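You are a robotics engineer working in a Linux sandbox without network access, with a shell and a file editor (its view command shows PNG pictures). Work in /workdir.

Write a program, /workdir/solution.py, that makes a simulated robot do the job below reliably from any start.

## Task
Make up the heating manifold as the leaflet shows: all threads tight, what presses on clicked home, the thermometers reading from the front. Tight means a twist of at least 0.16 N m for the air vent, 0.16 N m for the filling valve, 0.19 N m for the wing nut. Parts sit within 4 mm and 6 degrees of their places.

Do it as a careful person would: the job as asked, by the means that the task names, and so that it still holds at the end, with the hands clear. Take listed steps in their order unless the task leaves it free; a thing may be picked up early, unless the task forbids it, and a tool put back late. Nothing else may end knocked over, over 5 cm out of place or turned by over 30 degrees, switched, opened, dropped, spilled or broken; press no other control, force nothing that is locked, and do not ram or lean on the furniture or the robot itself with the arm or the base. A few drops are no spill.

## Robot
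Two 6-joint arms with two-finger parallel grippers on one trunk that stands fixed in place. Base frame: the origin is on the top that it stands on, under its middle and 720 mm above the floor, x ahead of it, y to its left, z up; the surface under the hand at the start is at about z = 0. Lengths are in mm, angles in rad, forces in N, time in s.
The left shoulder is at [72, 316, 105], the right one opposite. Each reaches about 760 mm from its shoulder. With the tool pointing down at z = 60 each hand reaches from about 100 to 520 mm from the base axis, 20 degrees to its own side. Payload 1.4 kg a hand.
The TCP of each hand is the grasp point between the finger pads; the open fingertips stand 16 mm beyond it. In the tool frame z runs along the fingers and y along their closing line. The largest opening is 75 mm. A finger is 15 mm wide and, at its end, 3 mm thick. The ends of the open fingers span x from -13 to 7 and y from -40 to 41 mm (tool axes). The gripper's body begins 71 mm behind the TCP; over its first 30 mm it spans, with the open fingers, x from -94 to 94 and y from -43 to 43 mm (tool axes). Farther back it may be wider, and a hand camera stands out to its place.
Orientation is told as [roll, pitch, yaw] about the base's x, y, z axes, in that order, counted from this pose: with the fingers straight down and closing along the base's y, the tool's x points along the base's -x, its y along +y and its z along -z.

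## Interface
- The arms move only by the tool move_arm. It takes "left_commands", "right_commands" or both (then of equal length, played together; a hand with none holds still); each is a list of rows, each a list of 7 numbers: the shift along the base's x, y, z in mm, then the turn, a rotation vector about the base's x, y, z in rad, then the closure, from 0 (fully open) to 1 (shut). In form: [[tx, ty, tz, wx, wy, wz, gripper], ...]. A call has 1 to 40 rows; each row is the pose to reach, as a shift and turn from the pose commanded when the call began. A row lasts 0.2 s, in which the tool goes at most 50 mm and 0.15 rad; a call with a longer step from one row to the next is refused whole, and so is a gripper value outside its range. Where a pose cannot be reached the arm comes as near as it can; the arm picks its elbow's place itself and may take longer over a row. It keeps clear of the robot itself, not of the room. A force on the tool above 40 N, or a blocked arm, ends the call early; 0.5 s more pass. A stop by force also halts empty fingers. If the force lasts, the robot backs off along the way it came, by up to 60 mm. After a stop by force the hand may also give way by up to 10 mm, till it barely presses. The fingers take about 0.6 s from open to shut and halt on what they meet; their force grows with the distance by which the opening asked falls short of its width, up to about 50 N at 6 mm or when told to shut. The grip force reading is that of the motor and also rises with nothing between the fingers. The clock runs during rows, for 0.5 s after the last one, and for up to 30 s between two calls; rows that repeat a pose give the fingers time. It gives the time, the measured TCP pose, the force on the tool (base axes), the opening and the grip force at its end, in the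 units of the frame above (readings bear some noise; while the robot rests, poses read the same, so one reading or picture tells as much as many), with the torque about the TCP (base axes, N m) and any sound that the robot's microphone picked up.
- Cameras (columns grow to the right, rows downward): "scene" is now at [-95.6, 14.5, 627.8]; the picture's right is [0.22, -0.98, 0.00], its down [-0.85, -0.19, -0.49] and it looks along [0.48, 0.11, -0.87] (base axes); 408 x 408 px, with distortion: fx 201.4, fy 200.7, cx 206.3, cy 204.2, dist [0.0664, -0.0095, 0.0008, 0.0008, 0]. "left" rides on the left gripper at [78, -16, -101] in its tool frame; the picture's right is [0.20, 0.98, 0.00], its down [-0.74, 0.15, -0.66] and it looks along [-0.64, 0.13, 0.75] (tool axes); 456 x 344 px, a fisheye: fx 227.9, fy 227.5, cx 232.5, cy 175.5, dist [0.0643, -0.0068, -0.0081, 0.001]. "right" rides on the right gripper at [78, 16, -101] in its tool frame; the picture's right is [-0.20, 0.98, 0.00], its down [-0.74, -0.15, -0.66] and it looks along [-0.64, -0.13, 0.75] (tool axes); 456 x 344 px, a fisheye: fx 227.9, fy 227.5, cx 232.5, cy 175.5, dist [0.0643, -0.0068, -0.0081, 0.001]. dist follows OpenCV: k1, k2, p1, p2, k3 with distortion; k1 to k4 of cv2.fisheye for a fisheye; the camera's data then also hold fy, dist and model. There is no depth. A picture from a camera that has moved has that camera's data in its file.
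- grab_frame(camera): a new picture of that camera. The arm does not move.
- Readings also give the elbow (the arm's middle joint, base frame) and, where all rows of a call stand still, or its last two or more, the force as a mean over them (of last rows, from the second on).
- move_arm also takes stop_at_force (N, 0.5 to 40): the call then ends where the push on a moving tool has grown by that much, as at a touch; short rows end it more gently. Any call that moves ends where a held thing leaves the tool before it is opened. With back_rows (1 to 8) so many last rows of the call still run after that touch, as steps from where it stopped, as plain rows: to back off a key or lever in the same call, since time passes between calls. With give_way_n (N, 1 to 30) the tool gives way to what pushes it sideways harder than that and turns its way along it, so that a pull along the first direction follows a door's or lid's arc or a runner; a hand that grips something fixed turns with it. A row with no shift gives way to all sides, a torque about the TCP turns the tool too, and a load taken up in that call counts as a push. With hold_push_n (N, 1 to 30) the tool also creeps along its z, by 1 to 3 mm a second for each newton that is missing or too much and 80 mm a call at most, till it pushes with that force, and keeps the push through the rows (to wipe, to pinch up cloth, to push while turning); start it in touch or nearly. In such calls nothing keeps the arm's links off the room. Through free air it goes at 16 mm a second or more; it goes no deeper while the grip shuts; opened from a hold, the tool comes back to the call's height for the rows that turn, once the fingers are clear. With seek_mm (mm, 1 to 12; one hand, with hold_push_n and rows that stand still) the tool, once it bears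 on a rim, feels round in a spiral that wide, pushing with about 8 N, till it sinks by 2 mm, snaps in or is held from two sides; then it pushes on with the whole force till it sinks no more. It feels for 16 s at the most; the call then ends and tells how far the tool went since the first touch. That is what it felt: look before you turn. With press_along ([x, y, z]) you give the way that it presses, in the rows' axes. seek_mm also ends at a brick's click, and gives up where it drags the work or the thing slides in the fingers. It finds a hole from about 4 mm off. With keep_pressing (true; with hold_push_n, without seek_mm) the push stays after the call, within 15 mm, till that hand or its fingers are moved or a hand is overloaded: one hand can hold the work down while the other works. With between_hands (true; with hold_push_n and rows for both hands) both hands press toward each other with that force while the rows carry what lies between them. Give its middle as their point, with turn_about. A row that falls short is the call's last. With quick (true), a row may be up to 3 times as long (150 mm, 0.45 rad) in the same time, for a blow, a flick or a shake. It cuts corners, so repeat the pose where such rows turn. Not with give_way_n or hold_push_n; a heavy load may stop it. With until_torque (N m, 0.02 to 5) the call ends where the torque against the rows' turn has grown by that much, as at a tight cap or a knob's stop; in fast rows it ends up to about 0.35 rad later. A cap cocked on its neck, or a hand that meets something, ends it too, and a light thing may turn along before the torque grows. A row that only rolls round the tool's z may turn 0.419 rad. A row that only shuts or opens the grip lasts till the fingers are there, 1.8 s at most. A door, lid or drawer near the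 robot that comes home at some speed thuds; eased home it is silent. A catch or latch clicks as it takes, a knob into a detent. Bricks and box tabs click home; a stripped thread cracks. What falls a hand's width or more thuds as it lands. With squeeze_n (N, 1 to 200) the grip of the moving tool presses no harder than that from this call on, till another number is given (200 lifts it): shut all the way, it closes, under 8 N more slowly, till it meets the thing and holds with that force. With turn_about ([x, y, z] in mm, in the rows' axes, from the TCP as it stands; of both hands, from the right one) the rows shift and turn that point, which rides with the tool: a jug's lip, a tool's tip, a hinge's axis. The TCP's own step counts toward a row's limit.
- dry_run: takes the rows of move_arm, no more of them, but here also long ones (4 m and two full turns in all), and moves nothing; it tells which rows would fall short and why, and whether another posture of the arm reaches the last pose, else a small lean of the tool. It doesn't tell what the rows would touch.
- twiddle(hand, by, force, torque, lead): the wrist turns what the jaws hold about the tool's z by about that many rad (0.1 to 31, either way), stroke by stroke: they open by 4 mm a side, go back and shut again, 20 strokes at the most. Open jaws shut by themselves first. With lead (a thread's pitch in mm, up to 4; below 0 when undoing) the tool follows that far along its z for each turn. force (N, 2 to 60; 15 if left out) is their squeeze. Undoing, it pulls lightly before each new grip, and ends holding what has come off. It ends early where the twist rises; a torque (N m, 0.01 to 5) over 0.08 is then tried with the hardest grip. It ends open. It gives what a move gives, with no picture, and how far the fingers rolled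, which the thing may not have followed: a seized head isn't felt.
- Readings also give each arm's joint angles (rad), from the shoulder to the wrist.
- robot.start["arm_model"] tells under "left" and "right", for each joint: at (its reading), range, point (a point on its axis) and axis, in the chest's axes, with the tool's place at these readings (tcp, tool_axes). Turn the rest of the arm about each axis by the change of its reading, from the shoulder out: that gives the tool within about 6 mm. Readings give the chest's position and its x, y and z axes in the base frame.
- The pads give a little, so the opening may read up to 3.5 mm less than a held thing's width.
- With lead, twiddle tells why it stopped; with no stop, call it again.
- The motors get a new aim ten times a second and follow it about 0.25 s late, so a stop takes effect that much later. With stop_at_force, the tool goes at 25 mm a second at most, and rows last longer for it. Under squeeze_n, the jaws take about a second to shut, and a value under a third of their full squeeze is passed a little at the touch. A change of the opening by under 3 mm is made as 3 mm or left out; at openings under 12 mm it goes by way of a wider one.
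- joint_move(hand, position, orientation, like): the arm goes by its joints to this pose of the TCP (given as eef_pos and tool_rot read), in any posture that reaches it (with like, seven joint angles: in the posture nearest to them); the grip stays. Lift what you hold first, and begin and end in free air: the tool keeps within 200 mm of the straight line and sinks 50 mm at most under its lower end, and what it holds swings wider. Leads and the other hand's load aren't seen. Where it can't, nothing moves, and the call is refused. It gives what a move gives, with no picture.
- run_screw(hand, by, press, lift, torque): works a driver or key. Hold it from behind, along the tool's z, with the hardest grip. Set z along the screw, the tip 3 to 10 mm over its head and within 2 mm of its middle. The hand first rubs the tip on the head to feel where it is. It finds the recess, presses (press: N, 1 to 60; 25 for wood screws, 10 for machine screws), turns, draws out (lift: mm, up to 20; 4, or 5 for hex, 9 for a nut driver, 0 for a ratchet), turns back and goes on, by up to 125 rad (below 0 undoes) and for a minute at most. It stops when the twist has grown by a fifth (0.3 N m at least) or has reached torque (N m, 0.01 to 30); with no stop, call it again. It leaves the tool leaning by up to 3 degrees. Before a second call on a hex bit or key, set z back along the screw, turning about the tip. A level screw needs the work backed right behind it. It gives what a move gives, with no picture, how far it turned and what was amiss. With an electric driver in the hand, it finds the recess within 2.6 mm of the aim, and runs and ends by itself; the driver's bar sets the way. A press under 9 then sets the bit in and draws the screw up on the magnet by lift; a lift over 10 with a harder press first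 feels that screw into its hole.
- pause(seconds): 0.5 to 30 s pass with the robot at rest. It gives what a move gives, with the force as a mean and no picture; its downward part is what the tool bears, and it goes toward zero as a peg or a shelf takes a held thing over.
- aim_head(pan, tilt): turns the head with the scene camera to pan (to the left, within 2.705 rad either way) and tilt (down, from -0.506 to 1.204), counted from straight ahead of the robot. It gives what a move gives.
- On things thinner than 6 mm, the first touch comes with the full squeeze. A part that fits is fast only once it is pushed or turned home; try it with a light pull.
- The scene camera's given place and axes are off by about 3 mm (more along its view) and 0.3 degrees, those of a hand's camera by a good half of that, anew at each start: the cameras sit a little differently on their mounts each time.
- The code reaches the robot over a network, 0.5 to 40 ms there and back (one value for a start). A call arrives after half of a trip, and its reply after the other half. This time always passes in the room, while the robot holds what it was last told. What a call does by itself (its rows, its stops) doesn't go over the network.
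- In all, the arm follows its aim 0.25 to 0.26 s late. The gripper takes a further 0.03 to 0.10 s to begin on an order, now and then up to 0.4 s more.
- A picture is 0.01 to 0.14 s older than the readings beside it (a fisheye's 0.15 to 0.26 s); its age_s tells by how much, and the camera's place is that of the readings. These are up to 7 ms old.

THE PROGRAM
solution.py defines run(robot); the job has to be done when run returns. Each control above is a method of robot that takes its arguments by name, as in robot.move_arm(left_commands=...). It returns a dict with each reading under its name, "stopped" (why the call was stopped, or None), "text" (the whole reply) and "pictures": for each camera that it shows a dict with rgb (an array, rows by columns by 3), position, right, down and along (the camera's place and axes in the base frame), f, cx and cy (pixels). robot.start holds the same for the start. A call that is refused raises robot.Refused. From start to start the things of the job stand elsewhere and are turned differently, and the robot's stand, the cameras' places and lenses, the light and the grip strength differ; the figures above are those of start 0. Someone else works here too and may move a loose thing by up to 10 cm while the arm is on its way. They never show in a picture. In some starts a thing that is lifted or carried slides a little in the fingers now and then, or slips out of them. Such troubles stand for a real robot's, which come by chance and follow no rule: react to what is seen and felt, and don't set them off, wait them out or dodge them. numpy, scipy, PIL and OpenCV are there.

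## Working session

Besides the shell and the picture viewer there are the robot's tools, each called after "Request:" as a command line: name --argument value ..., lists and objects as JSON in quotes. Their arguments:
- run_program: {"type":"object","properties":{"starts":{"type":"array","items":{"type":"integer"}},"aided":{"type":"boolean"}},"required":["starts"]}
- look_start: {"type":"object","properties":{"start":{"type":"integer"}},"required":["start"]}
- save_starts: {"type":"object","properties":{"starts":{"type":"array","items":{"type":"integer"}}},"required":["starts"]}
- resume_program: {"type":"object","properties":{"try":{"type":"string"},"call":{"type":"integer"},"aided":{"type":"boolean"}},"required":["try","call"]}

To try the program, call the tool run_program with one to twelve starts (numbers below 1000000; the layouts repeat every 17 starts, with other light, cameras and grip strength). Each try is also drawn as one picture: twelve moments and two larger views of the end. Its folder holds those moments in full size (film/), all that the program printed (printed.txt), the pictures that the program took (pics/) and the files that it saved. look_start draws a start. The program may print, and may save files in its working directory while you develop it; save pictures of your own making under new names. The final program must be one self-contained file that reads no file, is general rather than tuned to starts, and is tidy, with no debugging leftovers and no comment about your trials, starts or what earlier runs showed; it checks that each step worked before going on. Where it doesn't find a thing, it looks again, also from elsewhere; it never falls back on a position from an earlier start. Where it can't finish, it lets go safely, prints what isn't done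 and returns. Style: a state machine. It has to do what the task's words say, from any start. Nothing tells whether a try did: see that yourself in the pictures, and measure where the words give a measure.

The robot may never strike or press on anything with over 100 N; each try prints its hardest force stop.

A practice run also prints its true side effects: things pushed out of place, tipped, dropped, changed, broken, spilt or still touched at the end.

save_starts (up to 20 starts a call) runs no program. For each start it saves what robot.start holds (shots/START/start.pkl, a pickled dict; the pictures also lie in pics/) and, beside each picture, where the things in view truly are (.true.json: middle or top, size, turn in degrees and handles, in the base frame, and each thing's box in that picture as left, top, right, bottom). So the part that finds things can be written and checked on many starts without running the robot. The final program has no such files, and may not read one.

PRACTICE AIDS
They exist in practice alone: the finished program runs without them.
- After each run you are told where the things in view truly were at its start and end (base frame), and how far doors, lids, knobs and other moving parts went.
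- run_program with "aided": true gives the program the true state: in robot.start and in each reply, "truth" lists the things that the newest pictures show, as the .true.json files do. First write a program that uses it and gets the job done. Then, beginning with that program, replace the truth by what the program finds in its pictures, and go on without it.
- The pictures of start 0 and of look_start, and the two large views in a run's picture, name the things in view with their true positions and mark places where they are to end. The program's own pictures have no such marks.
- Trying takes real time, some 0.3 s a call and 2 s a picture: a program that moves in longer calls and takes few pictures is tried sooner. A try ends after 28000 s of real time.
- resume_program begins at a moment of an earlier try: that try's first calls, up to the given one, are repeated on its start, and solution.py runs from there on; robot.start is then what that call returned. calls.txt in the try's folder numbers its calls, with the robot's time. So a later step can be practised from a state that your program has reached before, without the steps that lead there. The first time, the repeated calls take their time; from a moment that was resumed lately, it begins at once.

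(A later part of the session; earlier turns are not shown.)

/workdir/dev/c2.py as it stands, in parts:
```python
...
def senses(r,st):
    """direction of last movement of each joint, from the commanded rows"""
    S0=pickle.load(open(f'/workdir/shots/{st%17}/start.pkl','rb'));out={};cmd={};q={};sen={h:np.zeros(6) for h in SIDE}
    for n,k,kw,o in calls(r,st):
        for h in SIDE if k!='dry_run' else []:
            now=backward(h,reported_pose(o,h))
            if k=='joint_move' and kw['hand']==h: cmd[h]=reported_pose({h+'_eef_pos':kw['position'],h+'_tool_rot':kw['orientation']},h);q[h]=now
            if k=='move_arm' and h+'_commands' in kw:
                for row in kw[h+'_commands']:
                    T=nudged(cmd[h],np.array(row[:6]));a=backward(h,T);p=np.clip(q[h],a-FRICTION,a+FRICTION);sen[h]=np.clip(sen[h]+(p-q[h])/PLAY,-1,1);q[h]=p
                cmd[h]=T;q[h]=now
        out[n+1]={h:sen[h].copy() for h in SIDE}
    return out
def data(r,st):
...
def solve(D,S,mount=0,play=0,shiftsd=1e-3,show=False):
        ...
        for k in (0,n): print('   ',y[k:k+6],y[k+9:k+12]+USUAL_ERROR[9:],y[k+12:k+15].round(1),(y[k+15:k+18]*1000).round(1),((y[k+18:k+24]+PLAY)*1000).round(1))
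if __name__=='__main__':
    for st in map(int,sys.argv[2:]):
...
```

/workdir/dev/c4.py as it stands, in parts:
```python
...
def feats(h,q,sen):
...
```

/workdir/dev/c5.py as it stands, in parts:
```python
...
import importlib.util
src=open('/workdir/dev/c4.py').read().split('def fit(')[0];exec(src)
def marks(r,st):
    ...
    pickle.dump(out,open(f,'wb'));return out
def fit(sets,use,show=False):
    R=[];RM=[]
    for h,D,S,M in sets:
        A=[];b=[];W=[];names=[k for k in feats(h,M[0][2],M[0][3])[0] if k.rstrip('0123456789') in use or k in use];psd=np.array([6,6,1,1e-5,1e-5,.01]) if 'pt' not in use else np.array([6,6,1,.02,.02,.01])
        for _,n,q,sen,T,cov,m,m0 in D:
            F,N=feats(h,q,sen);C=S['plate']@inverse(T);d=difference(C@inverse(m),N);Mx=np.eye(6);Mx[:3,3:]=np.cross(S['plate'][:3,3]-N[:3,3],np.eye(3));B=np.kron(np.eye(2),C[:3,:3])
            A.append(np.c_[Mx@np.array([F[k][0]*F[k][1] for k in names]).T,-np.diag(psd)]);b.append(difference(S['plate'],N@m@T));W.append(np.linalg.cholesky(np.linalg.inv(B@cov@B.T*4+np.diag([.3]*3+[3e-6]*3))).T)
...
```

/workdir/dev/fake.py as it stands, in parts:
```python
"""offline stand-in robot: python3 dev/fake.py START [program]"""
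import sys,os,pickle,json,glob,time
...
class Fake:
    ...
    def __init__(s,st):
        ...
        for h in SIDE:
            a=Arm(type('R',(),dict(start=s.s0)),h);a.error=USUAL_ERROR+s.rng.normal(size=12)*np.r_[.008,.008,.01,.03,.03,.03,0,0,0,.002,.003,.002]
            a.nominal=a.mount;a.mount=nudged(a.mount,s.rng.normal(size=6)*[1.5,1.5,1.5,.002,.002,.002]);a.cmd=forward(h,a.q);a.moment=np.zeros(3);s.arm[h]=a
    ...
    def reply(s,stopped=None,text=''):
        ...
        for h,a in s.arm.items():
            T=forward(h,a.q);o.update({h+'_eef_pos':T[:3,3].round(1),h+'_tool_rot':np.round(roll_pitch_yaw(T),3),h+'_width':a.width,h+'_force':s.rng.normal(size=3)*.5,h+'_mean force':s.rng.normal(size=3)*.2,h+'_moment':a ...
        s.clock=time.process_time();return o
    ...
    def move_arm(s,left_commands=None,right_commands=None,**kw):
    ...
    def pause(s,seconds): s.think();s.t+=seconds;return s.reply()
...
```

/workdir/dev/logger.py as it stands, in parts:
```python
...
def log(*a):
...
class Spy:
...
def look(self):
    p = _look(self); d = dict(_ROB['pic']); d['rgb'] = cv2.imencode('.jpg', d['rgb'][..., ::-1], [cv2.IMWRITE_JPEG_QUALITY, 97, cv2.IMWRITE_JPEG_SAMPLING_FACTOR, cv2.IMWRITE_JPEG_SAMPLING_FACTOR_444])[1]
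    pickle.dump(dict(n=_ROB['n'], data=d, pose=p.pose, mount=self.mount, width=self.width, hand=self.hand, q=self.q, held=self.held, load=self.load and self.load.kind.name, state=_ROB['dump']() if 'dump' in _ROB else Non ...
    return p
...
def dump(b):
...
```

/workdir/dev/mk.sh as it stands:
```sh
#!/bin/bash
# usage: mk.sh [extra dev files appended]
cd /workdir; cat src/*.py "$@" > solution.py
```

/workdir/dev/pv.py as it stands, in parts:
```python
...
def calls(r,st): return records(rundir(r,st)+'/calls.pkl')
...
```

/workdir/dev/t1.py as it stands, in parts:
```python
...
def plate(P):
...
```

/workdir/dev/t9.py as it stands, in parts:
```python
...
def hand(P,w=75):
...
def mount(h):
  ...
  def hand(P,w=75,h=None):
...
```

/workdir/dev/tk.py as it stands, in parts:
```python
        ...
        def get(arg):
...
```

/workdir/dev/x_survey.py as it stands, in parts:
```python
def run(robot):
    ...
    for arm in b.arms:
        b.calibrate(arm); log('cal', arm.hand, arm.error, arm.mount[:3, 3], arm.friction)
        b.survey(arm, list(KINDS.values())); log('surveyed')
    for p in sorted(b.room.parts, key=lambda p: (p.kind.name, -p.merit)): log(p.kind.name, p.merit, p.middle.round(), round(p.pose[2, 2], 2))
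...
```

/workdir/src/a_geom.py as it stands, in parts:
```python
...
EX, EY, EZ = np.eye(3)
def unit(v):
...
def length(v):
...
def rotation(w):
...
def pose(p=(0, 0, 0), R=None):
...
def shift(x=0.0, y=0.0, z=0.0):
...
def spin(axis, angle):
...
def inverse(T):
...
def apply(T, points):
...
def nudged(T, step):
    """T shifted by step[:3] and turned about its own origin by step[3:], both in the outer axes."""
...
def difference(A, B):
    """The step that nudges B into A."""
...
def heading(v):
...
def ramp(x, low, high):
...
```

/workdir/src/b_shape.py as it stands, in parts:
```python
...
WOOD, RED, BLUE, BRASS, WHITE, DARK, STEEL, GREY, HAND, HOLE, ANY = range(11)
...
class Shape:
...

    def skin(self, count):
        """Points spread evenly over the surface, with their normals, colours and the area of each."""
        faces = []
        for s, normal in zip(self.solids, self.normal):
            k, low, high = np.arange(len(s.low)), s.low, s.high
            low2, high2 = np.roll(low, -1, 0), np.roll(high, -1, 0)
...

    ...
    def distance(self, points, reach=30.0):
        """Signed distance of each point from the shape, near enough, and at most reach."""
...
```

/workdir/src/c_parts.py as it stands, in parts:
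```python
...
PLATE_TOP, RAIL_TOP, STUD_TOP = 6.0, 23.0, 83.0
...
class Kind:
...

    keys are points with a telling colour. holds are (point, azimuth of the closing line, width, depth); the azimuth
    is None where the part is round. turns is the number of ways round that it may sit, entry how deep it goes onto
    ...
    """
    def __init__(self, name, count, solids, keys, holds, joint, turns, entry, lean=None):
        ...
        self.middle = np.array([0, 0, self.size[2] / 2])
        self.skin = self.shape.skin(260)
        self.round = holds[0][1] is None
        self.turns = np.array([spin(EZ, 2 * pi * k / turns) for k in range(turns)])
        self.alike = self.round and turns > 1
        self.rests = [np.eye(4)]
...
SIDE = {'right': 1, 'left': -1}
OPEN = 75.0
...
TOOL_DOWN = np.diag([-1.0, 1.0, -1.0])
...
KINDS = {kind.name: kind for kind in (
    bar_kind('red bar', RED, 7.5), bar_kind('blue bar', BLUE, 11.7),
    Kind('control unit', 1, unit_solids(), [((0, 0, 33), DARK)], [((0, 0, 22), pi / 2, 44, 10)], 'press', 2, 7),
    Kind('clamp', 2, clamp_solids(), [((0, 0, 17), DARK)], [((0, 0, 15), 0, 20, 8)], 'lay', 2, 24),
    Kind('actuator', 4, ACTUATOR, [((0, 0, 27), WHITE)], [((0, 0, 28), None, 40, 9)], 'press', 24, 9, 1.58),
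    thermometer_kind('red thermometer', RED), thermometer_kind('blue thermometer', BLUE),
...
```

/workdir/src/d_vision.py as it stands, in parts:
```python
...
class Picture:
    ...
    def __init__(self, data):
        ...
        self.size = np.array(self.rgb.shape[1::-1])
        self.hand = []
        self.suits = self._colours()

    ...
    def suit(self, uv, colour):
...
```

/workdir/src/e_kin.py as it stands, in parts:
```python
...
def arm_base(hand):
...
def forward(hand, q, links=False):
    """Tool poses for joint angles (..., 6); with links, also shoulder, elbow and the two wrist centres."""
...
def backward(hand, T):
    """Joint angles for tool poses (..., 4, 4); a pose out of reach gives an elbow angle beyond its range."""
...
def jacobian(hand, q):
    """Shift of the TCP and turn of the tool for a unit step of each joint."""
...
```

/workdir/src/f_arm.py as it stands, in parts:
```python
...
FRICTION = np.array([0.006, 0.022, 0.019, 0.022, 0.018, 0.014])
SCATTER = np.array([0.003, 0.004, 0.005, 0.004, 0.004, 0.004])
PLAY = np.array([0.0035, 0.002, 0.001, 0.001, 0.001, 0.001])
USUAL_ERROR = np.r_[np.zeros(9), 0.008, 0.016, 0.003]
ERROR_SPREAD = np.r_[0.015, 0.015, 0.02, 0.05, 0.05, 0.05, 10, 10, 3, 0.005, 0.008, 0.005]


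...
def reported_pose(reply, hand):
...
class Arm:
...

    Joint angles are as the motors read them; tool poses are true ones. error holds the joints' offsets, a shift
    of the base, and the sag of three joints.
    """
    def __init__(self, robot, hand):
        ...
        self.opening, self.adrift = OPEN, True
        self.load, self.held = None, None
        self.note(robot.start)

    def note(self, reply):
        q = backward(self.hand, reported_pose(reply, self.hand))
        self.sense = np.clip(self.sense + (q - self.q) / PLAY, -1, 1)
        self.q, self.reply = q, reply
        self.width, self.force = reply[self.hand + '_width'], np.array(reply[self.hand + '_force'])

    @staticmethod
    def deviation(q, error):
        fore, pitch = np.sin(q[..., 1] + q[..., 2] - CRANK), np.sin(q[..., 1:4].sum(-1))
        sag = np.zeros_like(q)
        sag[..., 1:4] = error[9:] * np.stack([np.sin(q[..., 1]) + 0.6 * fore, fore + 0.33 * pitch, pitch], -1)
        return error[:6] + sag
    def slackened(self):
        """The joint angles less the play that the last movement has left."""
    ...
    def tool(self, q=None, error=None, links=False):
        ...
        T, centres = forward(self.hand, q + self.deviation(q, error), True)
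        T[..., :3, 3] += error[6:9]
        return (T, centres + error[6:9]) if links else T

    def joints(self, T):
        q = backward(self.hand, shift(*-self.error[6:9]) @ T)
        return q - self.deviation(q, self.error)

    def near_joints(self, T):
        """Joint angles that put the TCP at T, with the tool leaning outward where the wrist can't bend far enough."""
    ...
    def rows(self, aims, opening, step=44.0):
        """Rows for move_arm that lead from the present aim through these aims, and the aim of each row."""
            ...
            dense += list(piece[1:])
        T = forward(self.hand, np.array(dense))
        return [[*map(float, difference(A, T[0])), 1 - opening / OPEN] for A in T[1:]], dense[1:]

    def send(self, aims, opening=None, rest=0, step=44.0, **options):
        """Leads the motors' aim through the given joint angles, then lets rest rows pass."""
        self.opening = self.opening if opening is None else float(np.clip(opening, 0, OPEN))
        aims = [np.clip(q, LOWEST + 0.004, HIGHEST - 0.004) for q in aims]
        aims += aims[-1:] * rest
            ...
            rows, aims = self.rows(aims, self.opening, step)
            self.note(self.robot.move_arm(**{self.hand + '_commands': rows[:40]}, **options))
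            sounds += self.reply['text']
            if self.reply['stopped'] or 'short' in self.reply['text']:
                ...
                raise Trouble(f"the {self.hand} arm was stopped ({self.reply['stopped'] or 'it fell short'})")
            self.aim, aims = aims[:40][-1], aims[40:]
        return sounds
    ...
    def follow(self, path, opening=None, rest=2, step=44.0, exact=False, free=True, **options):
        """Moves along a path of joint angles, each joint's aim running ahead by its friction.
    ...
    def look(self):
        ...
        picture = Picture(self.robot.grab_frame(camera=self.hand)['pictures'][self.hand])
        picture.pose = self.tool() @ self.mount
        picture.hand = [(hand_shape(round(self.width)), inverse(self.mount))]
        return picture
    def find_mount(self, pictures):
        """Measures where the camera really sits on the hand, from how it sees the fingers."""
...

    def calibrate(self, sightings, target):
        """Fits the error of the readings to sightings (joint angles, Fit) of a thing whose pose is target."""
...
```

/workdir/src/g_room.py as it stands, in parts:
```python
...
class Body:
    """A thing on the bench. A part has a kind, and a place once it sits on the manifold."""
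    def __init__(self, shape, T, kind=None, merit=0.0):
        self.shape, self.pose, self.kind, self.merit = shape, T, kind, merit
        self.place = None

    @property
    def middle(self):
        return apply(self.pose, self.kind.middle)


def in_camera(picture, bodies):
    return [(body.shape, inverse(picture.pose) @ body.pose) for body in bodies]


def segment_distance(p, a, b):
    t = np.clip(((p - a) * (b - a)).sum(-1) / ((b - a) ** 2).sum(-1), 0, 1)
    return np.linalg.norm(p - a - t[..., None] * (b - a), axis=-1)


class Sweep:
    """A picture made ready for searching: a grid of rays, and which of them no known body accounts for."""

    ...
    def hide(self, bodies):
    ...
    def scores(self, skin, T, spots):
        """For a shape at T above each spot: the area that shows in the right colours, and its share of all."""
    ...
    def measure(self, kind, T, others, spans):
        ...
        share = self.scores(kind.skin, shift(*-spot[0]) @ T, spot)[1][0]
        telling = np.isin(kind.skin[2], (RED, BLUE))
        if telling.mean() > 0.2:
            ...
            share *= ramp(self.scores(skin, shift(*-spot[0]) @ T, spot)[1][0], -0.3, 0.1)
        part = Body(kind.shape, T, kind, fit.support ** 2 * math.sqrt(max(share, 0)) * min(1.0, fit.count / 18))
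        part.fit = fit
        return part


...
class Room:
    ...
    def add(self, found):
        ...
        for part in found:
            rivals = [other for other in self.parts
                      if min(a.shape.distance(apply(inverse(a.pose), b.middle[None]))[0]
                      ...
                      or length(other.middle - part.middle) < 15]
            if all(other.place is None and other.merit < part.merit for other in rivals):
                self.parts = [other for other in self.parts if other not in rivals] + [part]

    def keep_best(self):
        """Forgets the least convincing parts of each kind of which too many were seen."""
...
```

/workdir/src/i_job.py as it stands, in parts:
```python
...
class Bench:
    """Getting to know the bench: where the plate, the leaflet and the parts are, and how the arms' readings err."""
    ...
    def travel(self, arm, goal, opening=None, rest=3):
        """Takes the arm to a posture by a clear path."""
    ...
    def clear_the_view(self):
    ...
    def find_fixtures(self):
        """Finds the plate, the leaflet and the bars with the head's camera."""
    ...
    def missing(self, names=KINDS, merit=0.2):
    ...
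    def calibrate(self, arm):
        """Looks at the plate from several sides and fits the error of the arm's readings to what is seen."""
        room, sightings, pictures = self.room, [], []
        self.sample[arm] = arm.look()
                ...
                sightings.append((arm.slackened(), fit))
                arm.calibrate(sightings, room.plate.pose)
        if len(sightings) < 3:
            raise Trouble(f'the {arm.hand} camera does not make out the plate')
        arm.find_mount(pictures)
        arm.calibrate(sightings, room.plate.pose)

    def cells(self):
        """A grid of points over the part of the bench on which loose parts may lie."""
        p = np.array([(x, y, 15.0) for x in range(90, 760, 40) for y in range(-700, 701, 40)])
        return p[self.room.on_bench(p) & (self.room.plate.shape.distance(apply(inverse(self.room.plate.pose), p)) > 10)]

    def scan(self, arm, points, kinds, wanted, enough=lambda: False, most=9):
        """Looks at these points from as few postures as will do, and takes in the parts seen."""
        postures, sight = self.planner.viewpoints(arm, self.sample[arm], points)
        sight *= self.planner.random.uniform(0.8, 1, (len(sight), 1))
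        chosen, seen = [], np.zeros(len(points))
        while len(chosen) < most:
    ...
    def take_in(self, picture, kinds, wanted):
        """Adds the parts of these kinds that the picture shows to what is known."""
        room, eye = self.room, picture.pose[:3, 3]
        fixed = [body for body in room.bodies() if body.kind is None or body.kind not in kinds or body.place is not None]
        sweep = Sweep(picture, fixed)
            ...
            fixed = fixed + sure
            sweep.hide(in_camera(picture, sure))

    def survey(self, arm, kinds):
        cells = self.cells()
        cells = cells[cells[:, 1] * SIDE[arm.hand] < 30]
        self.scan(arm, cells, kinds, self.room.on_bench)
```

```bash
cd /workdir && cat > dev/c6.py <<'E'
exec(open('/workdir/dev/c5.py').read().split('def fit(sets')[0].replace("def fit(')","def fit(')"))
def fit(runs,use,shared,usemarks=1.0,show=False):
    R=[];RM=[]
    for D,S,M in runs:
        F0=feats('right',M[0][2],M[0][3])[0];sel=lambda u:[k for k in F0 if k.rstrip('0123456789') in u or k in u];own,sh=sel(use),sel(shared);psd=np.array([3,3,.5,1e-5,1e-5,.005])
        def G(h,q,sen):
            F,N=feats(h,q,sen)
            for k in range(3): e=np.eye(3)[k];F['br%d'%k]=(np.r_[np.cross(e,N[:3,3]-(0,0,105)),e],.015);F['bt%d'%k]=(F['bt%d'%k][0],10 if k==0 else 5)
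            c=np.array([F[k][0]*F[k][1] for k in own]).T;return np.c_[c*(h=='right'),c*(h=='left'),np.array([F[k][0]*F[k][1] for k in sh]).T],N,F
        A=[];b=[];W=[];A2=[];b2=[]
        for h,n,q,sen,T,cov,m,m0 in D:
            g,N,F=G(h,q,sen);C=S['plate']@inverse(T);Mx=np.eye(6);Mx[:3,3:]=np.cross(S['plate'][:3,3]-N[:3,3],np.eye(3));B=np.kron(np.eye(2),C[:3,:3])
            A.append(np.c_[Mx@g,-np.diag(psd)]);b.append(difference(S['plate'],N@m@T));W.append(np.linalg.cholesky(np.linalg.inv(B@cov@B.T*4+np.diag([.3]*3+[3e-6]*3))).T)
        for h,n,q,sen,m,obs in M:
            g,N,F=G(h,q,sen)
            for name,t,c in obs:
                p=apply(N@m,c);ray=unit((N@m)[:3,:3]@c);u=unit(np.cross(ray,EZ));Bs=np.array([u,np.cross(ray,u)])
                A2.append(np.c_[Bs@(g[:3]+np.cross(g[3:].T,p-N[:3,3]).T),np.zeros((2,6))]);b2.append(Bs@(t-p))
        A,b,W,A2,b2=map(np.array,(A,b,W,A2,b2));X=np.vstack([(W@A).reshape(-1,A.shape[2]),A2.reshape(-1,A.shape[2])*usemarks]);y=np.r_[(W@b[...,None]).ravel(),b2.ravel()*usemarks]
        x=np.linalg.solve(X.T@X+np.eye(X.shape[1]),X.T@y);R.append(b-A@x);RM.append(b2-A2@x)
        if show:
            print(' '.join('%s %.1f'%(k,v*F[k][1]*(1 if F[k][1]>.5 else 1000)) for k,v in zip(sh,x[2*len(own):])),'plate',(S['plate'][:3,3]+x[-6:-3]*psd[:3]).round(1),(x[-1]*5+1000*heading(S['plate'][:3,0])).round(1))
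            for j in (0,1): print('    ',' '.join('%s %.1f'%(k,v*F[k][1]*(1 if F[k][1]>.5 else 1000)) for k,v in zip(own,x[j*len(own):]) if k.startswith(show)))
    f=lambda R:np.r_[np.sqrt((R[:,:3]**2).mean(0)),np.degrees(np.sqrt((R[:,3:]**2).mean(0)))].round(2)
    print(use[1:],shared,usemarks,f(np.vstack(R)),'marks',np.sqrt((np.vstack(RM)**2).mean(0)).round(2))
runs=[]
for run,st in [a.split(':') for a in sys.argv[1:]]:
    D,S=data(run,int(st));runs.append((D,S,marks(run,int(st))))
u=['off','sag','play','mt','mr']
for sh in (['bt0'],['bt0','br1'],['bt0','br1','bt2'],['bt','br']): fit(runs,u,sh);fit(runs,u,sh,0)
fit(runs,['off','mt','mr'],['bt0','br1','bt2','sag','play'],1,('off','m'))
fit(runs,['off','mt','mr'],['bt0','br1','bt2','sag','play'],0)
fit(runs,['off'],['bt0','br1','bt2','sag','play'],1)
E
python3 dev/c6.py 10:0 10:4 10:11; python3 - <<'E'
import pickle
for s in (0,4,11,7): d=pickle.load(open(f'/workdir/shots/{s}/start.pkl','rb'));print(d['chest position'],d['chest axes'])
E
```

```text
['sag', 'play', 'mt', 'mr'] ['bt0'] 1.0 [0.74 0.73 1.36 0.4  0.56 0.21] marks [1.36 1.34]
['sag', 'play', 'mt', 'mr'] ['bt0'] 0 [0.59 0.67 1.17 0.32 0.42 0.19] marks [4.6  3.95]
['sag', 'play', 'mt', 'mr'] ['bt0', 'br1'] 1.0 [0.76 0.7  0.83 0.3  0.3  0.13] marks [1.27 1.17]
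['sag', 'play', 'mt', 'mr'] ['bt0', 'br1'] 0 [0.52 0.5  0.68 0.26 0.23 0.13] marks [3.78 3.31]
['sag', 'play', 'mt', 'mr'] ['bt0', 'br1', 'bt2'] 1.0 [0.63 0.68 0.75 0.32 0.28 0.13] marks [1.2  1.03]
['sag', 'play', 'mt', 'mr'] ['bt0', 'br1', 'bt2'] 0 [0.46 0.49 0.65 0.26 0.23 0.13] marks [3.58 3.06]
['sag', 'play', 'mt', 'mr'] ['bt', 'br'] 1.0 [0.52 0.57 0.63 0.32 0.23 0.13] marks [0.81 0.9 ]
['sag', 'play', 'mt', 'mr'] ['bt', 'br'] 0 [0.42 0.49 0.61 0.27 0.21 0.13] marks [3.17 2.77]
play0 2.0 sag0 -0.0 play1 0.7 sag1 3.0 play2 0.1 sag2 -3.6 play3 0.3 sag3 10.2 play4 1.3 sag4 12.9 play5 3.3 sag5 -14.6 bt0 8.7 br1 -19.1 bt2 -5.0 plate [399.6  49.5  -1.2] 2.0
     off0 5.9 off1 -4.8 off2 18.7 off3 20.6 off4 0.5 off5 -0.4 mt0 -0.5 mr0 0.4 mt1 0.5 mr1 -0.6 mt2 -2.7 mr2 -0.3
     off0 -3.9 off1 3.9 off2 4.1 off3 48.8 off4 -0.7 off5 31.0 mt0 -0.4 mr0 -1.0 mt1 0.2 mr1 1.0 mt2 1.1 mr2 -0.3
play0 1.7 sag0 0.0 play1 2.2 sag1 1.3 play2 0.6 sag2 -3.5 play3 1.0 sag3 5.0 play4 0.7 sag4 6.2 play5 3.4 sag5 2.9 bt0 10.3 br1 -25.3 bt2 -7.8 plate [ 400.1 -151.    -0.7] 1.4
     off0 10.5 off1 10.2 off2 12.8 off3 37.4 off4 19.4 off5 -12.5 mt0 0.2 mr0 -2.9 mt1 0.0 mr1 -0.3 mt2 -3.9 mr2 -0.1
     off0 3.6 off1 52.9 off2 -56.7 off3 113.9 off4 39.6 off5 5.9 mt0 0.5 mr0 -1.2 mt1 2.2 mr1 -2.2 mt2 2.1 mr2 -1.1
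play0 1.8 sag0 -0.0 play1 1.5 sag1 2.5 play2 1.4 sag2 -2.3 play3 1.8 sag3 7.8 play4 1.3 sag4 7.8 play5 1.3 sag5 -5.7 bt0 -7.9 br1 -17.2 bt2 -4.7 plate [ 399.2 -149.1   -1.3] -4.4
     off0 -3.5 off1 7.1 off2 -10.8 off3 -8.8 off4 -16.1 off5 -19.8 mt0 -0.7 mr0 -0.0 mt1 0.4 mr1 -2.9 mt2 -0.2 mr2 -0.4
     off0 16.5 off1 -3.5 off2 7.1 off3 -41.3 off4 44.6 off5 64.5 mt0 -0.5 mr0 -1.2 mt1 -0.4 mr1 -2.1 mt2 -1.4 mr2 -0.2
['mt', 'mr'] ['bt0', 'br1', 'bt2', 'sag', 'play'] 1 [0.81 0.71 0.96 0.29 0.27 0.16] marks [1.33 1.2 ]
['mt', 'mr'] ['bt0', 'br1', 'bt2', 'sag', 'play'] 0 [0.59 0.59 0.67 0.26 0.22 0.14] marks [3.69 3.28]
[] ['bt0', 'br1', 'bt2', 'sag', 'play'] 1 [1.24 0.98 0.98 0.3  0.3  0.16] marks [1.57 1.44]
[-0.0, -0.1, 105.1] [[1.0, 0.0, 0.0], [0.0, 1.0, 0.0], [0.0, 0.0, 1.0]]
[-0.1, -0.0, 105.1] [[1.0, 0.0, 0.0], [0.0, 1.0, 0.0], [0.0, 0.0, 1.0]]
[-0.1, -0.1, 105.0] [[1.0, 0.0, 0.0], [0.0, 1.0, 0.0], [0.0, 0.0, 1.0]]
[-0.0, -0.2, 105.0] [[1.0, 0.0, 0.0], [0.0, 1.0, 0.0], [0.0, 0.0, 1.0]]
```

```bash
cd /workdir && cat > dev/k1.py <<'E'
from pv import *
def lags(r,st):
    cmd={}
    for n,k,kw,o in calls(r,st):
        for h in SIDE if k!='dry_run' else []:
            if k=='joint_move' and kw['hand']==h: cmd[h]=reported_pose({h+'_eef_pos':kw['position'],h+'_tool_rot':kw['orientation']},h)
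            if k=='move_arm' and h+'_commands' in kw:
                cmd[h]=nudged(cmd[h],np.array(kw[h+'_commands'][-1][:6]));q=backward(h,reported_pose(o,h));J=jacobian(h,q)
                yield n,h,q,backward(h,cmd[h])-q,J.T@np.r_[np.array(o.get(h+'_mean force',o[h+'_force']))/1000,o[h+'_moment']],o
if __name__=='__main__':
    L=[x for st in (0,4,11) for x in lags(10,st)]
    d=np.array([x[3] for x in L]);t=np.array([x[4] for x in L])
    for x in L[3:13]: print(x[0],x[3],x[4].round(2),x[5][x[1]+'_force'])
    for k in range(6): print(k,np.polyfit(d[:,k],t[:,k],1),np.corrcoef(d[:,k],t[:,k])[0,1],t[:,k].std())
E
python3 dev/k1.py
```

```text
19 [ 0.005  0.019 -0.022  0.02   0.023  0.014] [-0.2   0.26  0.74  0.49 -0.01 -0.09] [0.2, -1.0, -0.6]
22 [-0.001  0.019 -0.014  0.016 -0.019 -0.013] [0.4  0.36 0.68 0.56 0.07 0.  ] [-1.5, 0.3, 0.2]
25 [ 0.002 -0.02  -0.021  0.02   0.017  0.015] [-0.03  0.34  0.14 -0.05 -0.04  0.02] [-0.4, 0.3, 0.2]
28 [-0.003 -0.012  0.02  -0.032 -0.011 -0.011] [ 0.25 -0.11 -0.43 -0.24 -0.06 -0.05] [0.2, 0.6, 1.0]
31 [-0.006  0.017 -0.027  0.026 -0.018 -0.016] [0.15 0.33 0.74 0.43 0.01 0.08] [-1.9, -0.2, -1.7]
34 [-0.001  0.022 -0.034 -0.014  0.019  0.016] [-0.31  0.21  0.73  0.56  0.08  0.11] [-0.3, -3.1, -1.3]
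37 [-0.015 -0.014  0.017  0.026 -0.022  0.01 ] [ 0.11 -0.06 -0.35 -0.22 -0.09  0.01] [0.6, 1.5, 0.9]
40 [-0.003  0.016 -0.022  0.019  0.021 -0.01 ] [-0.24  0.14  0.62  0.28 -0.23  0.1 ] [-1.1, -0.3, -0.7]
43 [-0.008  0.018 -0.003 -0.014 -0.021  0.015] [ 0.4   0.15  0.55  0.64 -0.16 -0.06] [-3.0, 1.1, -2.5]
46 [-0.001 -0.049  0.036 -0.036  0.019  0.017] [-0.57 -0.23 -0.82 -0.71  0.26  0.05] [2.6, -3.3, 0.9]
0 [-4.436  0.043] -0.09574722344889754 0.29319731470078647
1 [5.559 0.085] 0.4477200569451764 0.27132591056855115
2 [-26.365   0.044] -0.8296260795628996 0.6104880897717956
3 [3.98  0.096] 0.20535033459363872 0.4547903414028404
4 [-1.091 -0.007] -0.20997728886889344 0.09103799059421373
5 [-1.381 -0.012] -0.2462609128481568 0.09348602356693148
```

```bash
cd /workdir && python3 - <<'E'
f='src/f_arm.py';s=open(f).read()
s=s.replace("""PLAY = np.array([0.0035, 0.002, 0.001, 0.001, 0.001, 0.001])
USUAL_ERROR = np.r_[np.zeros(9), 0.008, 0.016, 0.003]
ERROR_SPREAD = np.r_[0.015, 0.015, 0.02, 0.05, 0.05, 0.05, 10, 10, 3, 0.005, 0.008, 0.005]
""","""PLAY = np.array([0.0025, 0.0015, 0.001, 0.001, 0.001, 0.0015])
USUAL_ERROR = np.r_[np.zeros(8), -2, 0, -0.012, 0.005, 0.01, 0.006]
ERROR_SPREAD = np.r_[0.015, 0.015, 0.02, 0.05, 0.04, 0.04, 10, 4, 4, 0.005, 0.012, 0.005, 0.01, 0.006]
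""")
s=s.replace("""error holds the joints' offsets, a shift
    of the base, and the sag of three joints.""","""error holds the joints' offsets, the shift
    and lean of the base, and the sag of three joints.""")
s=s.replace("sag[..., 1:4] = error[9:] *","sag[..., 1:4] = error[11:] *")
s=s.replace("""        T[..., :3, 3] += error[6:9]
        return (T, centres + error[6:9]) if links else T

    def joints(self, T):
        q = backward(self.hand, shift(*-self.error[6:9]) @ T)
""","""        base = self.base(error)
        return (base @ T, apply(base, centres)) if links else base @ T

    def base(self, error):
        return nudged(shift(*arm_base(self.hand)), np.r_[error[6:11], 0]) @ shift(*-arm_base(self.hand))

    def joints(self, T):
        q = backward(self.hand, inverse(self.base(self.error)) @ T)
""")
s=s.replace("""        self.load, self.held = None, None
        self.note(robot.start)

    def note(self, reply):
        q = backward(self.hand, reported_pose(reply, self.hand))
        self.sense = np.clip(self.sense + (q - self.q) / PLAY, -1, 1)
        self.q, self.reply = q, reply
""","""        self.load, self.held = None, None
        self.sightings, self.landmarks = [], []
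        self.note(robot.start)

    def note(self, reply, aims=()):
        \"\"\"Takes in the readings after a call that led through these aims.\"\"\"
        q = backward(self.hand, reported_pose(reply, self.hand))
        for aim in aims:
            step = np.clip(self.q, aim - self.bias - self.friction, aim - self.bias + self.friction) - self.q
            self.sense, self.q = np.clip(self.sense + step / PLAY, -1, 1), self.q + step
        if not len(aims):
            self.sense = np.clip(self.sense + (q - self.q) / PLAY, -1, 1)
        self.q, self.reply = q, reply
""")
s=s.replace("""        T = forward(self.hand, np.array(dense))
        return [[*map(float, difference(A, T[0])), 1 - opening / OPEN] for A in T[1:]], dense[1:]
""","""        T = forward(self.hand, np.array(dense))
        steps = np.array([difference(A, T[0]) for A in T])
        for before, step in zip(steps, steps[1:]):
            if length(step[3:] - before[3:]) > pi:
                step[3:] -= 2 * pi * unit(step[3:])
        return [[*map(float, step), 1 - opening / OPEN] for step in steps[1:]], dense[1:]
""")
s=s.replace("""            self.note(self.robot.move_arm(**{self.hand + '_commands': rows[:40]}, **options))
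""","""            count = next((k for k, row in enumerate(rows) if k == 40 or length(row[3:6]) > 2.9), len(rows))
            self.note(self.robot.move_arm(**{self.hand + '_commands': rows[:count]}, **options), aims[:count])
""").replace("self.aim, aims = aims[:40][-1], aims[40:]","self.aim, aims = aims[count - 1], aims[count:]")
i=s.index("    def calibrate(self, sightings, target):")
s=s[:i]+'''    def calibrate(self, plate):
        """Fits the error of the readings to what the camera has seen.

        sightings are (joint angles, Fit) of the plate. landmarks are parts at rest, each with the height of its middle
        and a list of (joint angles, ray); the rays must meet at that height.
        """
        steps = np.diag(ERROR_SPREAD * 1e-3)
        for _ in range(3):
            matrix = np.diag(1 / ERROR_SPREAD ** 2)
            vector = matrix @ (USUAL_ERROR - self.error)

            def cameras(views):
                return np.array([self.tool(np.array([q for q, _ in views]), self.error + step) @ self.mount for step in (0, *steps)])

            terms = []
            for seen, (_, fit) in zip(np.swapaxes(inverse(cameras(self.sightings)) @ plate, 0, 1), self.sightings):
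                J = np.array([difference(T, seen[0]) for T in seen[1:]]).T / np.diag(steps)
                spread = 4 * fit.cov + J[:, :6] @ J[:, :6].T * 0.0015 ** 2 + np.diag([0.2] * 3 + [6e-6] * 3)
                terms.append((J, difference(fit.pose, seen[0]), np.linalg.inv(spread)))
            for height, views in self.landmarks:
                if len(views) > 1:
                    T = cameras(views)
                    rays = np.einsum('enij,nj->eni', T[..., :3, :3], np.array([ray for _, ray in views]))
                    p = (T[..., :3, 3] + rays * (height - T[..., 2:3, 3]) / rays[..., 2:])[..., :2]
                    for spot in np.swapaxes(p - p.mean(1, keepdims=True), 0, 1):
                        terms.append(((spot[1:] - spot[0]).T / np.diag(steps), -spot[0], np.eye(2) / 1.3 ** 2))
            for J, miss, weight in terms:
                weight = weight / max(1.0, math.sqrt(miss @ weight @ miss / len(miss)) / 2)
                matrix, vector = matrix + J.T @ weight @ J, vector + J.T @ weight @ miss
            self.error = self.error + np.linalg.solve(matrix, vector)
'''
s=s.replace("""        picture.pose = self.tool() @ self.mount
""","""        picture.arm, picture.q, picture.pose = self, self.slackened(), self.tool() @ self.mount
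""")
open(f,'w').write(s)

f='src/g_room.py';s=open(f).read()
s=s.replace("""        self.place = None

""","""        self.place = self.picture = self.fit = None
        self.views = {}

""",1)
s=s.replace("""        part.fit = fit
        return part
""","""        part.picture, part.fit = picture, fit
        return part
""")
s=s.replace("""        return apply(self.pose, self.kind.middle)
""","""        return apply(self.pose, self.kind.middle)

    @property
    def rest(self):
        return self.kind.rests[-1 if abs(self.pose[2, 2]) < 0.7 else 0]

    def settled(self, eye):
        \"\"\"Its pose, levelled and slid along the line of sight from eye till it rests on the bench.\"\"\"
        rest, ray = self.rest, self.middle - eye
        middle = apply(rest, self.kind.middle)
        axis = 0 if rest is self.kind.rests[0] else 2
        yaw = heading(self.pose[:3, axis]) - heading(rest[:3, axis])
        return shift(*(eye + ray * (middle[2] - eye[2]) / ray[2])) @ spin(EZ, yaw) @ shift(*-middle) @ rest
""")
s=s.replace("""            if all(other.place is None and other.merit < part.merit for other in rivals):
""","""            twin = next((other for other in rivals if other.kind is part.kind and other.rest is part.rest), part)
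            part.views, arm = twin.views, part.picture.arm
            if arm and part.merit > 0.6 and part.kind.size.max() < 120:
                if arm not in part.views:
                    part.views[arm] = []
                    arm.landmarks.append((apply(part.rest, part.kind.middle)[2], part.views[arm]))
                if not any(q is part.picture.q for q, _ in part.views[arm]):
                    part.views[arm].append((part.picture.q, apply(part.fit.pose, part.kind.middle)))
            if all(other.place is None and other.merit < part.merit for other in rivals):
""")
open(f,'w').write(s)
f='src/d_vision.py';s=open(f).read()
s=s.replace("        self.hand = []\n","        self.hand, self.arm, self.q = [], None, None\n")
open(f,'w').write(s)

f='src/i_job.py';s=open(f).read()
s=s.replace("room, sightings, pictures = self.room, [], []","room, sightings, pictures = self.room, arm.sightings, []")
s=s.replace("arm.calibrate(sightings, room.plate.pose)","arm.calibrate(room.plate.pose)")
s=s.replace("""        arm.find_mount(pictures)
        arm.calibrate(room.plate.pose)
""","""        arm.find_mount(pictures)
        arm.calibrate(room.plate.pose)
        return pictures

    def recalibrate(self, arm):
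        \"\"\"Refits the arm's error to all that it has seen so far, and moves the parts that it saw to suit.\"\"\"
        arm.calibrate(self.room.plate.pose)
        for part in self.room.parts:
            if part.picture is not None and part.picture.arm is arm:
                camera = arm.tool(part.picture.q) @ arm.mount
                part.pose = camera @ part.fit.pose
                part.pose = part.settled(camera[:3, 3])
""")
s=s.replace("""        room, eye = self.room, picture.pose[:3, 3]
""","""        room, arm = self.room, picture.arm
        picture.pose, picture.hand = arm.tool(picture.q) @ arm.mount, [(picture.hand[0][0], inverse(arm.mount))]
        eye = picture.pose[:3, 3]
""")
s=s.replace("""            sweep.hide(in_camera(picture, sure))
""","""            sweep.hide(in_camera(picture, sure))
        self.recalibrate(arm)
""")
s=s.replace("""        cells = cells[cells[:, 1] * SIDE[arm.hand] < 30]
""","""        cells = cells[cells[:, 1] * SIDE[arm.hand] < 30]
        for picture in self.calibrate(arm):
            self.take_in(picture, kinds, self.room.on_bench)
""")
open(f,'w').write(s)
f='dev/fake.py';s=open(f).read()
s=s.replace("s.rng.normal(size=12)*np.r_[.008,.008,.01,.03,.03,.03,0,0,0,.002,.003,.002]","s.rng.normal(size=14)*ERROR_SPREAD*.6")
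open(f,'w').write(s)
f='dev/logger.py';s=open(f).read()
s=s.replace("q=self.q, held","q=self.slackened(), held")
open(f,'w').write(s)
f='dev/x_survey.py';s=open(f).read()
s=s.replace("""        b.calibrate(arm); log('cal', arm.hand, arm.error, arm.mount[:3, 3], arm.friction)
        b.survey(arm, list(KINDS.values())); log('surveyed')""","""        b.survey(arm, list(KINDS.values())); log('cal', arm.hand, arm.error, arm.mount[:3, 3], arm.friction)""")
open(f,'w').write(s)
E
dev/mk.sh dev/logger.py dev/x_survey.py; export OMP_NUM_THREADS=1 OPENBLAS_NUM_THREADS=1; python3 dev/fake.py 4 2>&1 | tail -7;  cut -c1-170 v/f4/log.txt | head -22
```

```text
['air vent', 'filling valve', 'wing nut']
t 169.78136725599938
true right [-0.006 -0.002  0.02   0.02  -0.039 -0.    -3.741  0.357 -5.86   0.001 -0.01   0.01   0.012  0.008] [  74.943   19.157 -103.922]
true left [-0.006 -0.006  0.005 -0.003  0.036 -0.044 -0.018 -2.141 -0.138 -0.006 -0.014  0.006  0.001  0.01 ] [ 78.541 -14.565 -99.309]
     0    10   4 parked
     4    12   7 fixtures [ 399.099 -149.151] [ 602.39  -170.078] [('red bar', 0.84), ('blue bar', 0.78)]
    31    88  57 cal right [-0.006 -0.001  0.019  0.021 -0.039 -0.001 -6.274  1.64  -6.759  0.001 -0.011  0.009  0.013  0.007] [  74.992   19.188 -104.357] [0.006 0.023 0
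    58   170 108 cal left [-0.005 -0.008 -0.005  0.001  0.036 -0.044 -2.015 -1.598 -1.489 -0.006 -0.015  0.006  0.008  0.007] [ 78.586 -14.418 -99.816] [0.007 0.021 0.017
    58   170 108 actuator 0.958 [ 533. -344.   20.] -0.01
    58   170 108 actuator 0.953 [ 157. -270.   20.] -0.01
    58   170 108 actuator 0.952 [ 244. -605.   20.] -0.01
    58   170 108 actuator 0.935 [ 376. -653.   20.] -0.01
    58   170 108 blue bar 0.887 [ 196. -473.   26.] 1.0
    58   170 108 blue thermometer 0.948 [431. 146.  13.] 1.0
    58   170 108 clamp 0.961 [ 440. -459.    9.] 1.0
    58   170 108 clamp 0.952 [ 565. -472.    9.] 1.0
    58   170 108 control unit 0.963 [592. 213.  16.] 1.0
    58   170 108 flow meter 0.998 [370. 241.  28.] 1.0
    58   170 108 flow meter 0.982 [328.  73.  12.] -0.14
    58   170 108 flow meter 0.965 [327. 150.  28.] 1.0
    58   170 108 flow meter 0.962 [327. 334.  12.] -0.14
    58   170 108 flow meter 0.872 [291. 322.  12.] -0.14
    58   170 108 flow meter 0.613 [319.  37.  12.] -0.14
    58   170 108 flow meter 0.357 [255. -37.  12.] -0.14
    58   170 108 flow meter 0.223 [257. 294.  12.] -0.14
    58   170 108 flow meter 0.185 [209. 246.  12.] -0.14
```

```bash
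cd /workdir && python3 - <<'E'
f='src/b_shape.py';s=open(f).read()
s=s.replace('''    def skin(self, count):
        """Points spread evenly over the surface, with their normals, colours and the area of each."""
        faces = []
        for s, normal in zip(self.solids, self.normal):
''','''    def skin(self, count, numbers=None):
        """Points spread evenly over the surface (of these solids), with their normals, colours and the area of each."""
        faces = []
        for number in range(len(self.solids)) if numbers is None else numbers:
            s, normal = self.solids[number], self.normal[number]
''')
open(f,'w').write(s)
f='src/c_parts.py';s=open(f).read()
s=s.replace("""        self.skin = self.shape.skin(260)
""","""        self.skin = self.shape.skin(260)
        self.patches = [self.shape.skin(80, list(run)) for colour, run in
                        itertools.groupby(range(len(solids)), lambda k: solids[k].colour) if colour in (RED, BLUE)]
""")
s=s.replace("keys are points with a telling colour.","keys are points with a telling colour, patches its red and blue pieces.")
open(f,'w').write(s)
f='src/g_room.py';s=open(f).read()
i=s.index("        telling = np.isin");j=s.index("        part = Body(kind.shape, T, kind, fit.support")
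s=s[:i]+"""        for patch in kind.patches:
            share *= 0.15 + 0.85 * ramp(self.scores(patch, shift(*-spot[0]) @ T, spot)[1][0], -0.7, -0.1)
"""+s[j:]
i=s.index("            rivals = [other");j=s.index("            twin = next(")
s=s[:i]+"""            rivals = [other for other in self.parts if other.overlaps(part) or part.overlaps(other)]
"""+s[j:]
s=s.replace('''    def settled(self, eye):''','''    def overlaps(self, other):
        points = apply(inverse(self.pose) @ other.pose, other.kind.skin[0])
        return (self.shape.distance(points, 5.0) < 3).mean() > 0.22 or length(self.middle - other.middle) < 18

    def settled(self, eye):''')
open(f,'w').write(s)
E
cat > dev/x_joint.py <<'E'
def run(robot):
    b = Bench(Spy(robot)); _ROB['dump'] = lambda: dump(b)
    b.clear_the_view(); b.find_fixtures()
    for arm in b.arms:
        b.survey(arm, list(KINDS.values())); log('cal', arm.hand, arm.error, arm.mount[:3, 3], arm.friction)
    for p in sorted(b.room.parts, key=lambda p: (p.kind.name, -p.merit)): log(p.kind.name, p.merit, p.middle.round(), round(p.pose[2, 2], 2))
    b.room.keep_best(); pickle.dump(dump(b), open('state.pkl', 'wb'))
    print([k.name for k in b.missing()])
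    arm = b.arms[int(b.room.plate.pose[1, 3] > 0)]; rng = np.random.default_rng(0); out = []
    T = b.room.plate.pose @ shift(-55, 0, 110) @ pose(R=TOOL_DOWN); T[:3, :3] = rotation(EZ * heading(T[:3, 3] - arm_base(arm.hand))) @ TOOL_DOWN
    q0 = arm.near_joints(shift(z=0) @ T @ spin(EY, 0)); q0[3] -= 0.15; b.travel(arm, q0); arm.bias[:] = 0
    for k in range(150):
        arm.send([arm.q], rest=0); q = arm.q; mode = k % 3
        on = rng.random(6) < 0.35; d = on * np.where(np.abs(q - q0) > 0.03, np.sign(q0 - q), rng.choice([-1, 1], 6)) * (FRICTION + rng.uniform(-0.006, 0.022, 6))
        arm.send([[q + d] * 3, [q + d * t for t in (0.6, 0.8, 0.9, 1, 1, 1)], [q + d, q + d, q]][mode]); q1 = arm.q; sense = arm.sense.copy()
        arm.note(b.robot.pause(seconds=0.5)); out.append((mode, q, d, q1 - q, arm.q - q))
    pickle.dump(out, open('steps.pkl', 'wb')); out = []
    # press closed fingers on the plate
    for tilt, roll in ((0, 0), (0.35, 0), (0.3, 1.2)):
        T = b.room.plate.pose @ shift(-55, 0, PLATE_TOP + 22); T[:3, :3] = rotation(EZ * heading(T[:3, 3] - arm_base(arm.hand))) @ rotation(-EY * tilt) @ rotation(EZ * roll) @ TOOL_DOWN
        b.travel(arm, arm.near_joints(shift(z=40) @ T), 0); q = arm.near_joints(T); arm.follow([q])
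        try:
            for depth in range(4, 60, 5):
                arm.send([arm.near_joints(shift(z=-depth) @ T)], rest=3); F = arm.reply[arm.hand + '_mean force']
                out.append((arm.q, arm.aim, np.r_[F, arm.reply[arm.hand + '_moment']])); log(depth, arm.tool()[:3, 3], arm.aim - arm.q, F, arm.reply[arm.hand + '_moment'])
                if length(F) > 24: break
            arm.send([q, arm.near_joints(shift(z=40) @ T)], rest=2)
        except Trouble as e: log(e); arm.send([arm.near_joints(shift(z=40) @ T)], rest=2)
    pickle.dump((arm.hand, out), open('press.pkl', 'wb'))
E
dev/mk.sh dev/logger.py dev/x_joint.py; export OMP_NUM_THREADS=1 OPENBLAS_NUM_THREADS=1; python3 dev/fake.py 4 2>&1 | grep -v FAKE | tail -7;  grep meter v/f4/log.txt | head -22
```

```text
['air vent', 'filling valve']
t 626.1533050330046
true right [-0.006 -0.002  0.02   0.02  -0.039 -0.    -3.741  0.357 -5.86   0.001 -0.01   0.01   0.012  0.008] [  74.943   19.157 -103.922]
true left [-0.006 -0.006  0.005 -0.003  0.036 -0.044 -0.018 -2.141 -0.138 -0.006 -0.014  0.006  0.001  0.01 ] [ 78.541 -14.565 -99.309]
    60   179 108 blue thermometer 0.918 [431. 146.  13.] 1.0
    60   179 108 flow meter 0.994 [328.  73.  12.] -0.14
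    60   179 108 flow meter 0.993 [370. 240.  28.] 1.0
    60   179 108 flow meter 0.983 [327. 149.  28.] 1.0
    60   179 108 flow meter 0.979 [326. 333.  12.] -0.14
    60   179 108 red thermometer 0.913 [448.  55.  13.] 1.0
```

Request:
run_program --starts '[3,10]'

```text
start 3: the program ran to its end; ended at 721 s after 609 calls; force stops 0; side effects: none; picture: runs/011_start3/film.png
truly, at the start (base frame, mm): red-ended bar middle [204.0, 232.0, 26.0], turned -100.0 degrees; blue-ended bar middle [156.0, -184.0, 26.0], turned -91.0 degrees; clamp middle [588.0, -498.0, 9.0], turned 87.0 degrees; clamp middle [470.0, -274.0, 9.0], turned 1.0 degrees; control unit middle [453.0, 379.0, 17.0], turned -9.0 degrees; wing nut middle [409.0, -220.0, 9.0], turned 142.0 degrees; wing nut middle [360.0, -403.0, 9.0], turned 37.0 degrees; flow meter middle [429.0, 289.0, 28.0], turned -122.0 degrees; flow meter middle [301.0, 193.0, 28.0], turned -113.0 degrees; flow meter middle [331.0, 309.0, 28.0], turned -82.0 degrees; flow meter middle [335.0, 382.0, 12.0], turned -3.0 degrees; actuator middle [287.0, -280.0, 20.0], turned -81.0 degrees; actuator middle [379.0, -508.0, 20.0], turned 139.0 degrees; actuator middle [406.0, -318.0, 20.0], turned 47.0 degrees; actuator middle [528.0, -388.0, 20.0], turned 155.0 degrees; red thermometer middle [529.0, 201.0, 13.0], turned -125.0 degrees
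truly, at the end (base frame, mm): red-ended bar middle [204.0, 232.0, 26.0], turned -100.0 degrees; blue-ended bar middle [156.0, -184.0, 26.0], turned -91.0 degrees; clamp middle [588.0, -498.0, 9.0], turned 87.0 degrees; clamp middle [470.0, -274.0, 9.0], turned 1.0 degrees; control unit middle [453.0, 379.0, 17.0], turned -9.0 degrees; wing nut middle [409.0, -220.0, 9.0], turned 142.0 degrees; wing nut middle [360.0, -403.0, 9.0], turned 37.0 degrees; flow meter middle [429.0, 289.0, 28.0], turned -122.0 degrees; flow meter middle [301.0, 193.0, 28.0], turned -113.0 degrees; flow meter middle [331.0, 309.0, 28.0], turned -82.0 degrees; flow meter middle [335.0, 382.0, 12.0], turned -3.0 degrees; actuator middle [287.0, -280.0, 20.0], turned -81.0 degrees; actuator middle [379.0, -508.0, 20.0], turned 139.0 degrees; actuator middle [406.0, -318.0, 20.0], turned 47.0 degrees; actuator middle [528.0, -388.0, 20.0], turned 155.0 degrees; red thermometer middle [529.0, 201.0, 13.0], turned -125.0 degrees
[]

start 10: the program ran to its end; ended at 737 s after 614 calls; force stops 0; side effects: none; picture: runs/011_start10/film.png
truly, at the start (base frame, mm): red-ended bar middle [212.0, 207.0, 26.0], turned 107.0 degrees; blue-ended bar middle [246.0, -366.0, 26.0], turned -90.0 degrees; clamp middle [168.0, -383.0, 9.0], turned 15.0 degrees; clamp middle [492.0, -410.0, 9.0], turned -95.0 degrees; control unit middle [421.0, 275.0, 17.0], turned -84.0 degrees; wing nut middle [537.0, -477.0, 9.0], turned -139.0 degrees; wing nut middle [662.0, -567.0, 9.0], turned -177.0 degrees; flow meter middle [331.0, 59.0, 28.0], turned -88.0 degrees; flow meter middle [387.0, 151.0, 28.0], turned -98.0 degrees; flow meter middle [339.0, 136.0, 28.0], turned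 -86.0 degrees; flow meter middle [356.0, 322.0, 28.0], turned -91.0 degrees; actuator middle [362.0, -398.0, 20.0], turned 84.0 degrees; actuator middle [559.0, -344.0, 20.0], turned 80.0 degrees; actuator middle [390.0, -488.0, 20.0], turned 92.0 degrees; actuator middle [345.0, -625.0, 20.0], turned 107.0 degrees; red thermometer middle [494.0, 90.0, 13.0], turned -123.0 degrees
truly, at the end (base frame, mm): red-ended bar middle [212.0, 207.0, 26.0], turned 107.0 degrees; blue-ended bar middle [246.0, -366.0, 26.0], turned -90.0 degrees; clamp middle [168.0, -383.0, 9.0], turned 15.0 degrees; clamp middle [492.0, -410.0, 9.0], turned -95.0 degrees; control unit middle [421.0, 275.0, 17.0], turned -84.0 degrees; wing nut middle [662.0, -567.0, 9.0], turned -177.0 degrees; flow meter middle [331.0, 59.0, 28.0], turned -88.0 degrees; flow meter middle [387.0, 151.0, 28.0], turned -98.0 degrees; flow meter middle [339.0, 136.0, 28.0], turned -86.0 degrees; flow meter middle [356.0, 322.0, 28.0], turned -91.0 degrees; actuator middle [362.0, -398.0, 20.0], turned 84.0 degrees; actuator middle [390.0, -488.0, 20.0], turned 92.0 degrees; red thermometer middle [494.0, 90.0, 13.0], turned -123.0 degrees; blue thermometer middle [414.0, 78.0, 13.0], turned -115.0 degrees; air vent middle [565.0, 95.0, 16.0], turned -81.0 degrees; filling valve middle [494.0, 261.0, 15.0], turned -118.0 degrees
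[]
```

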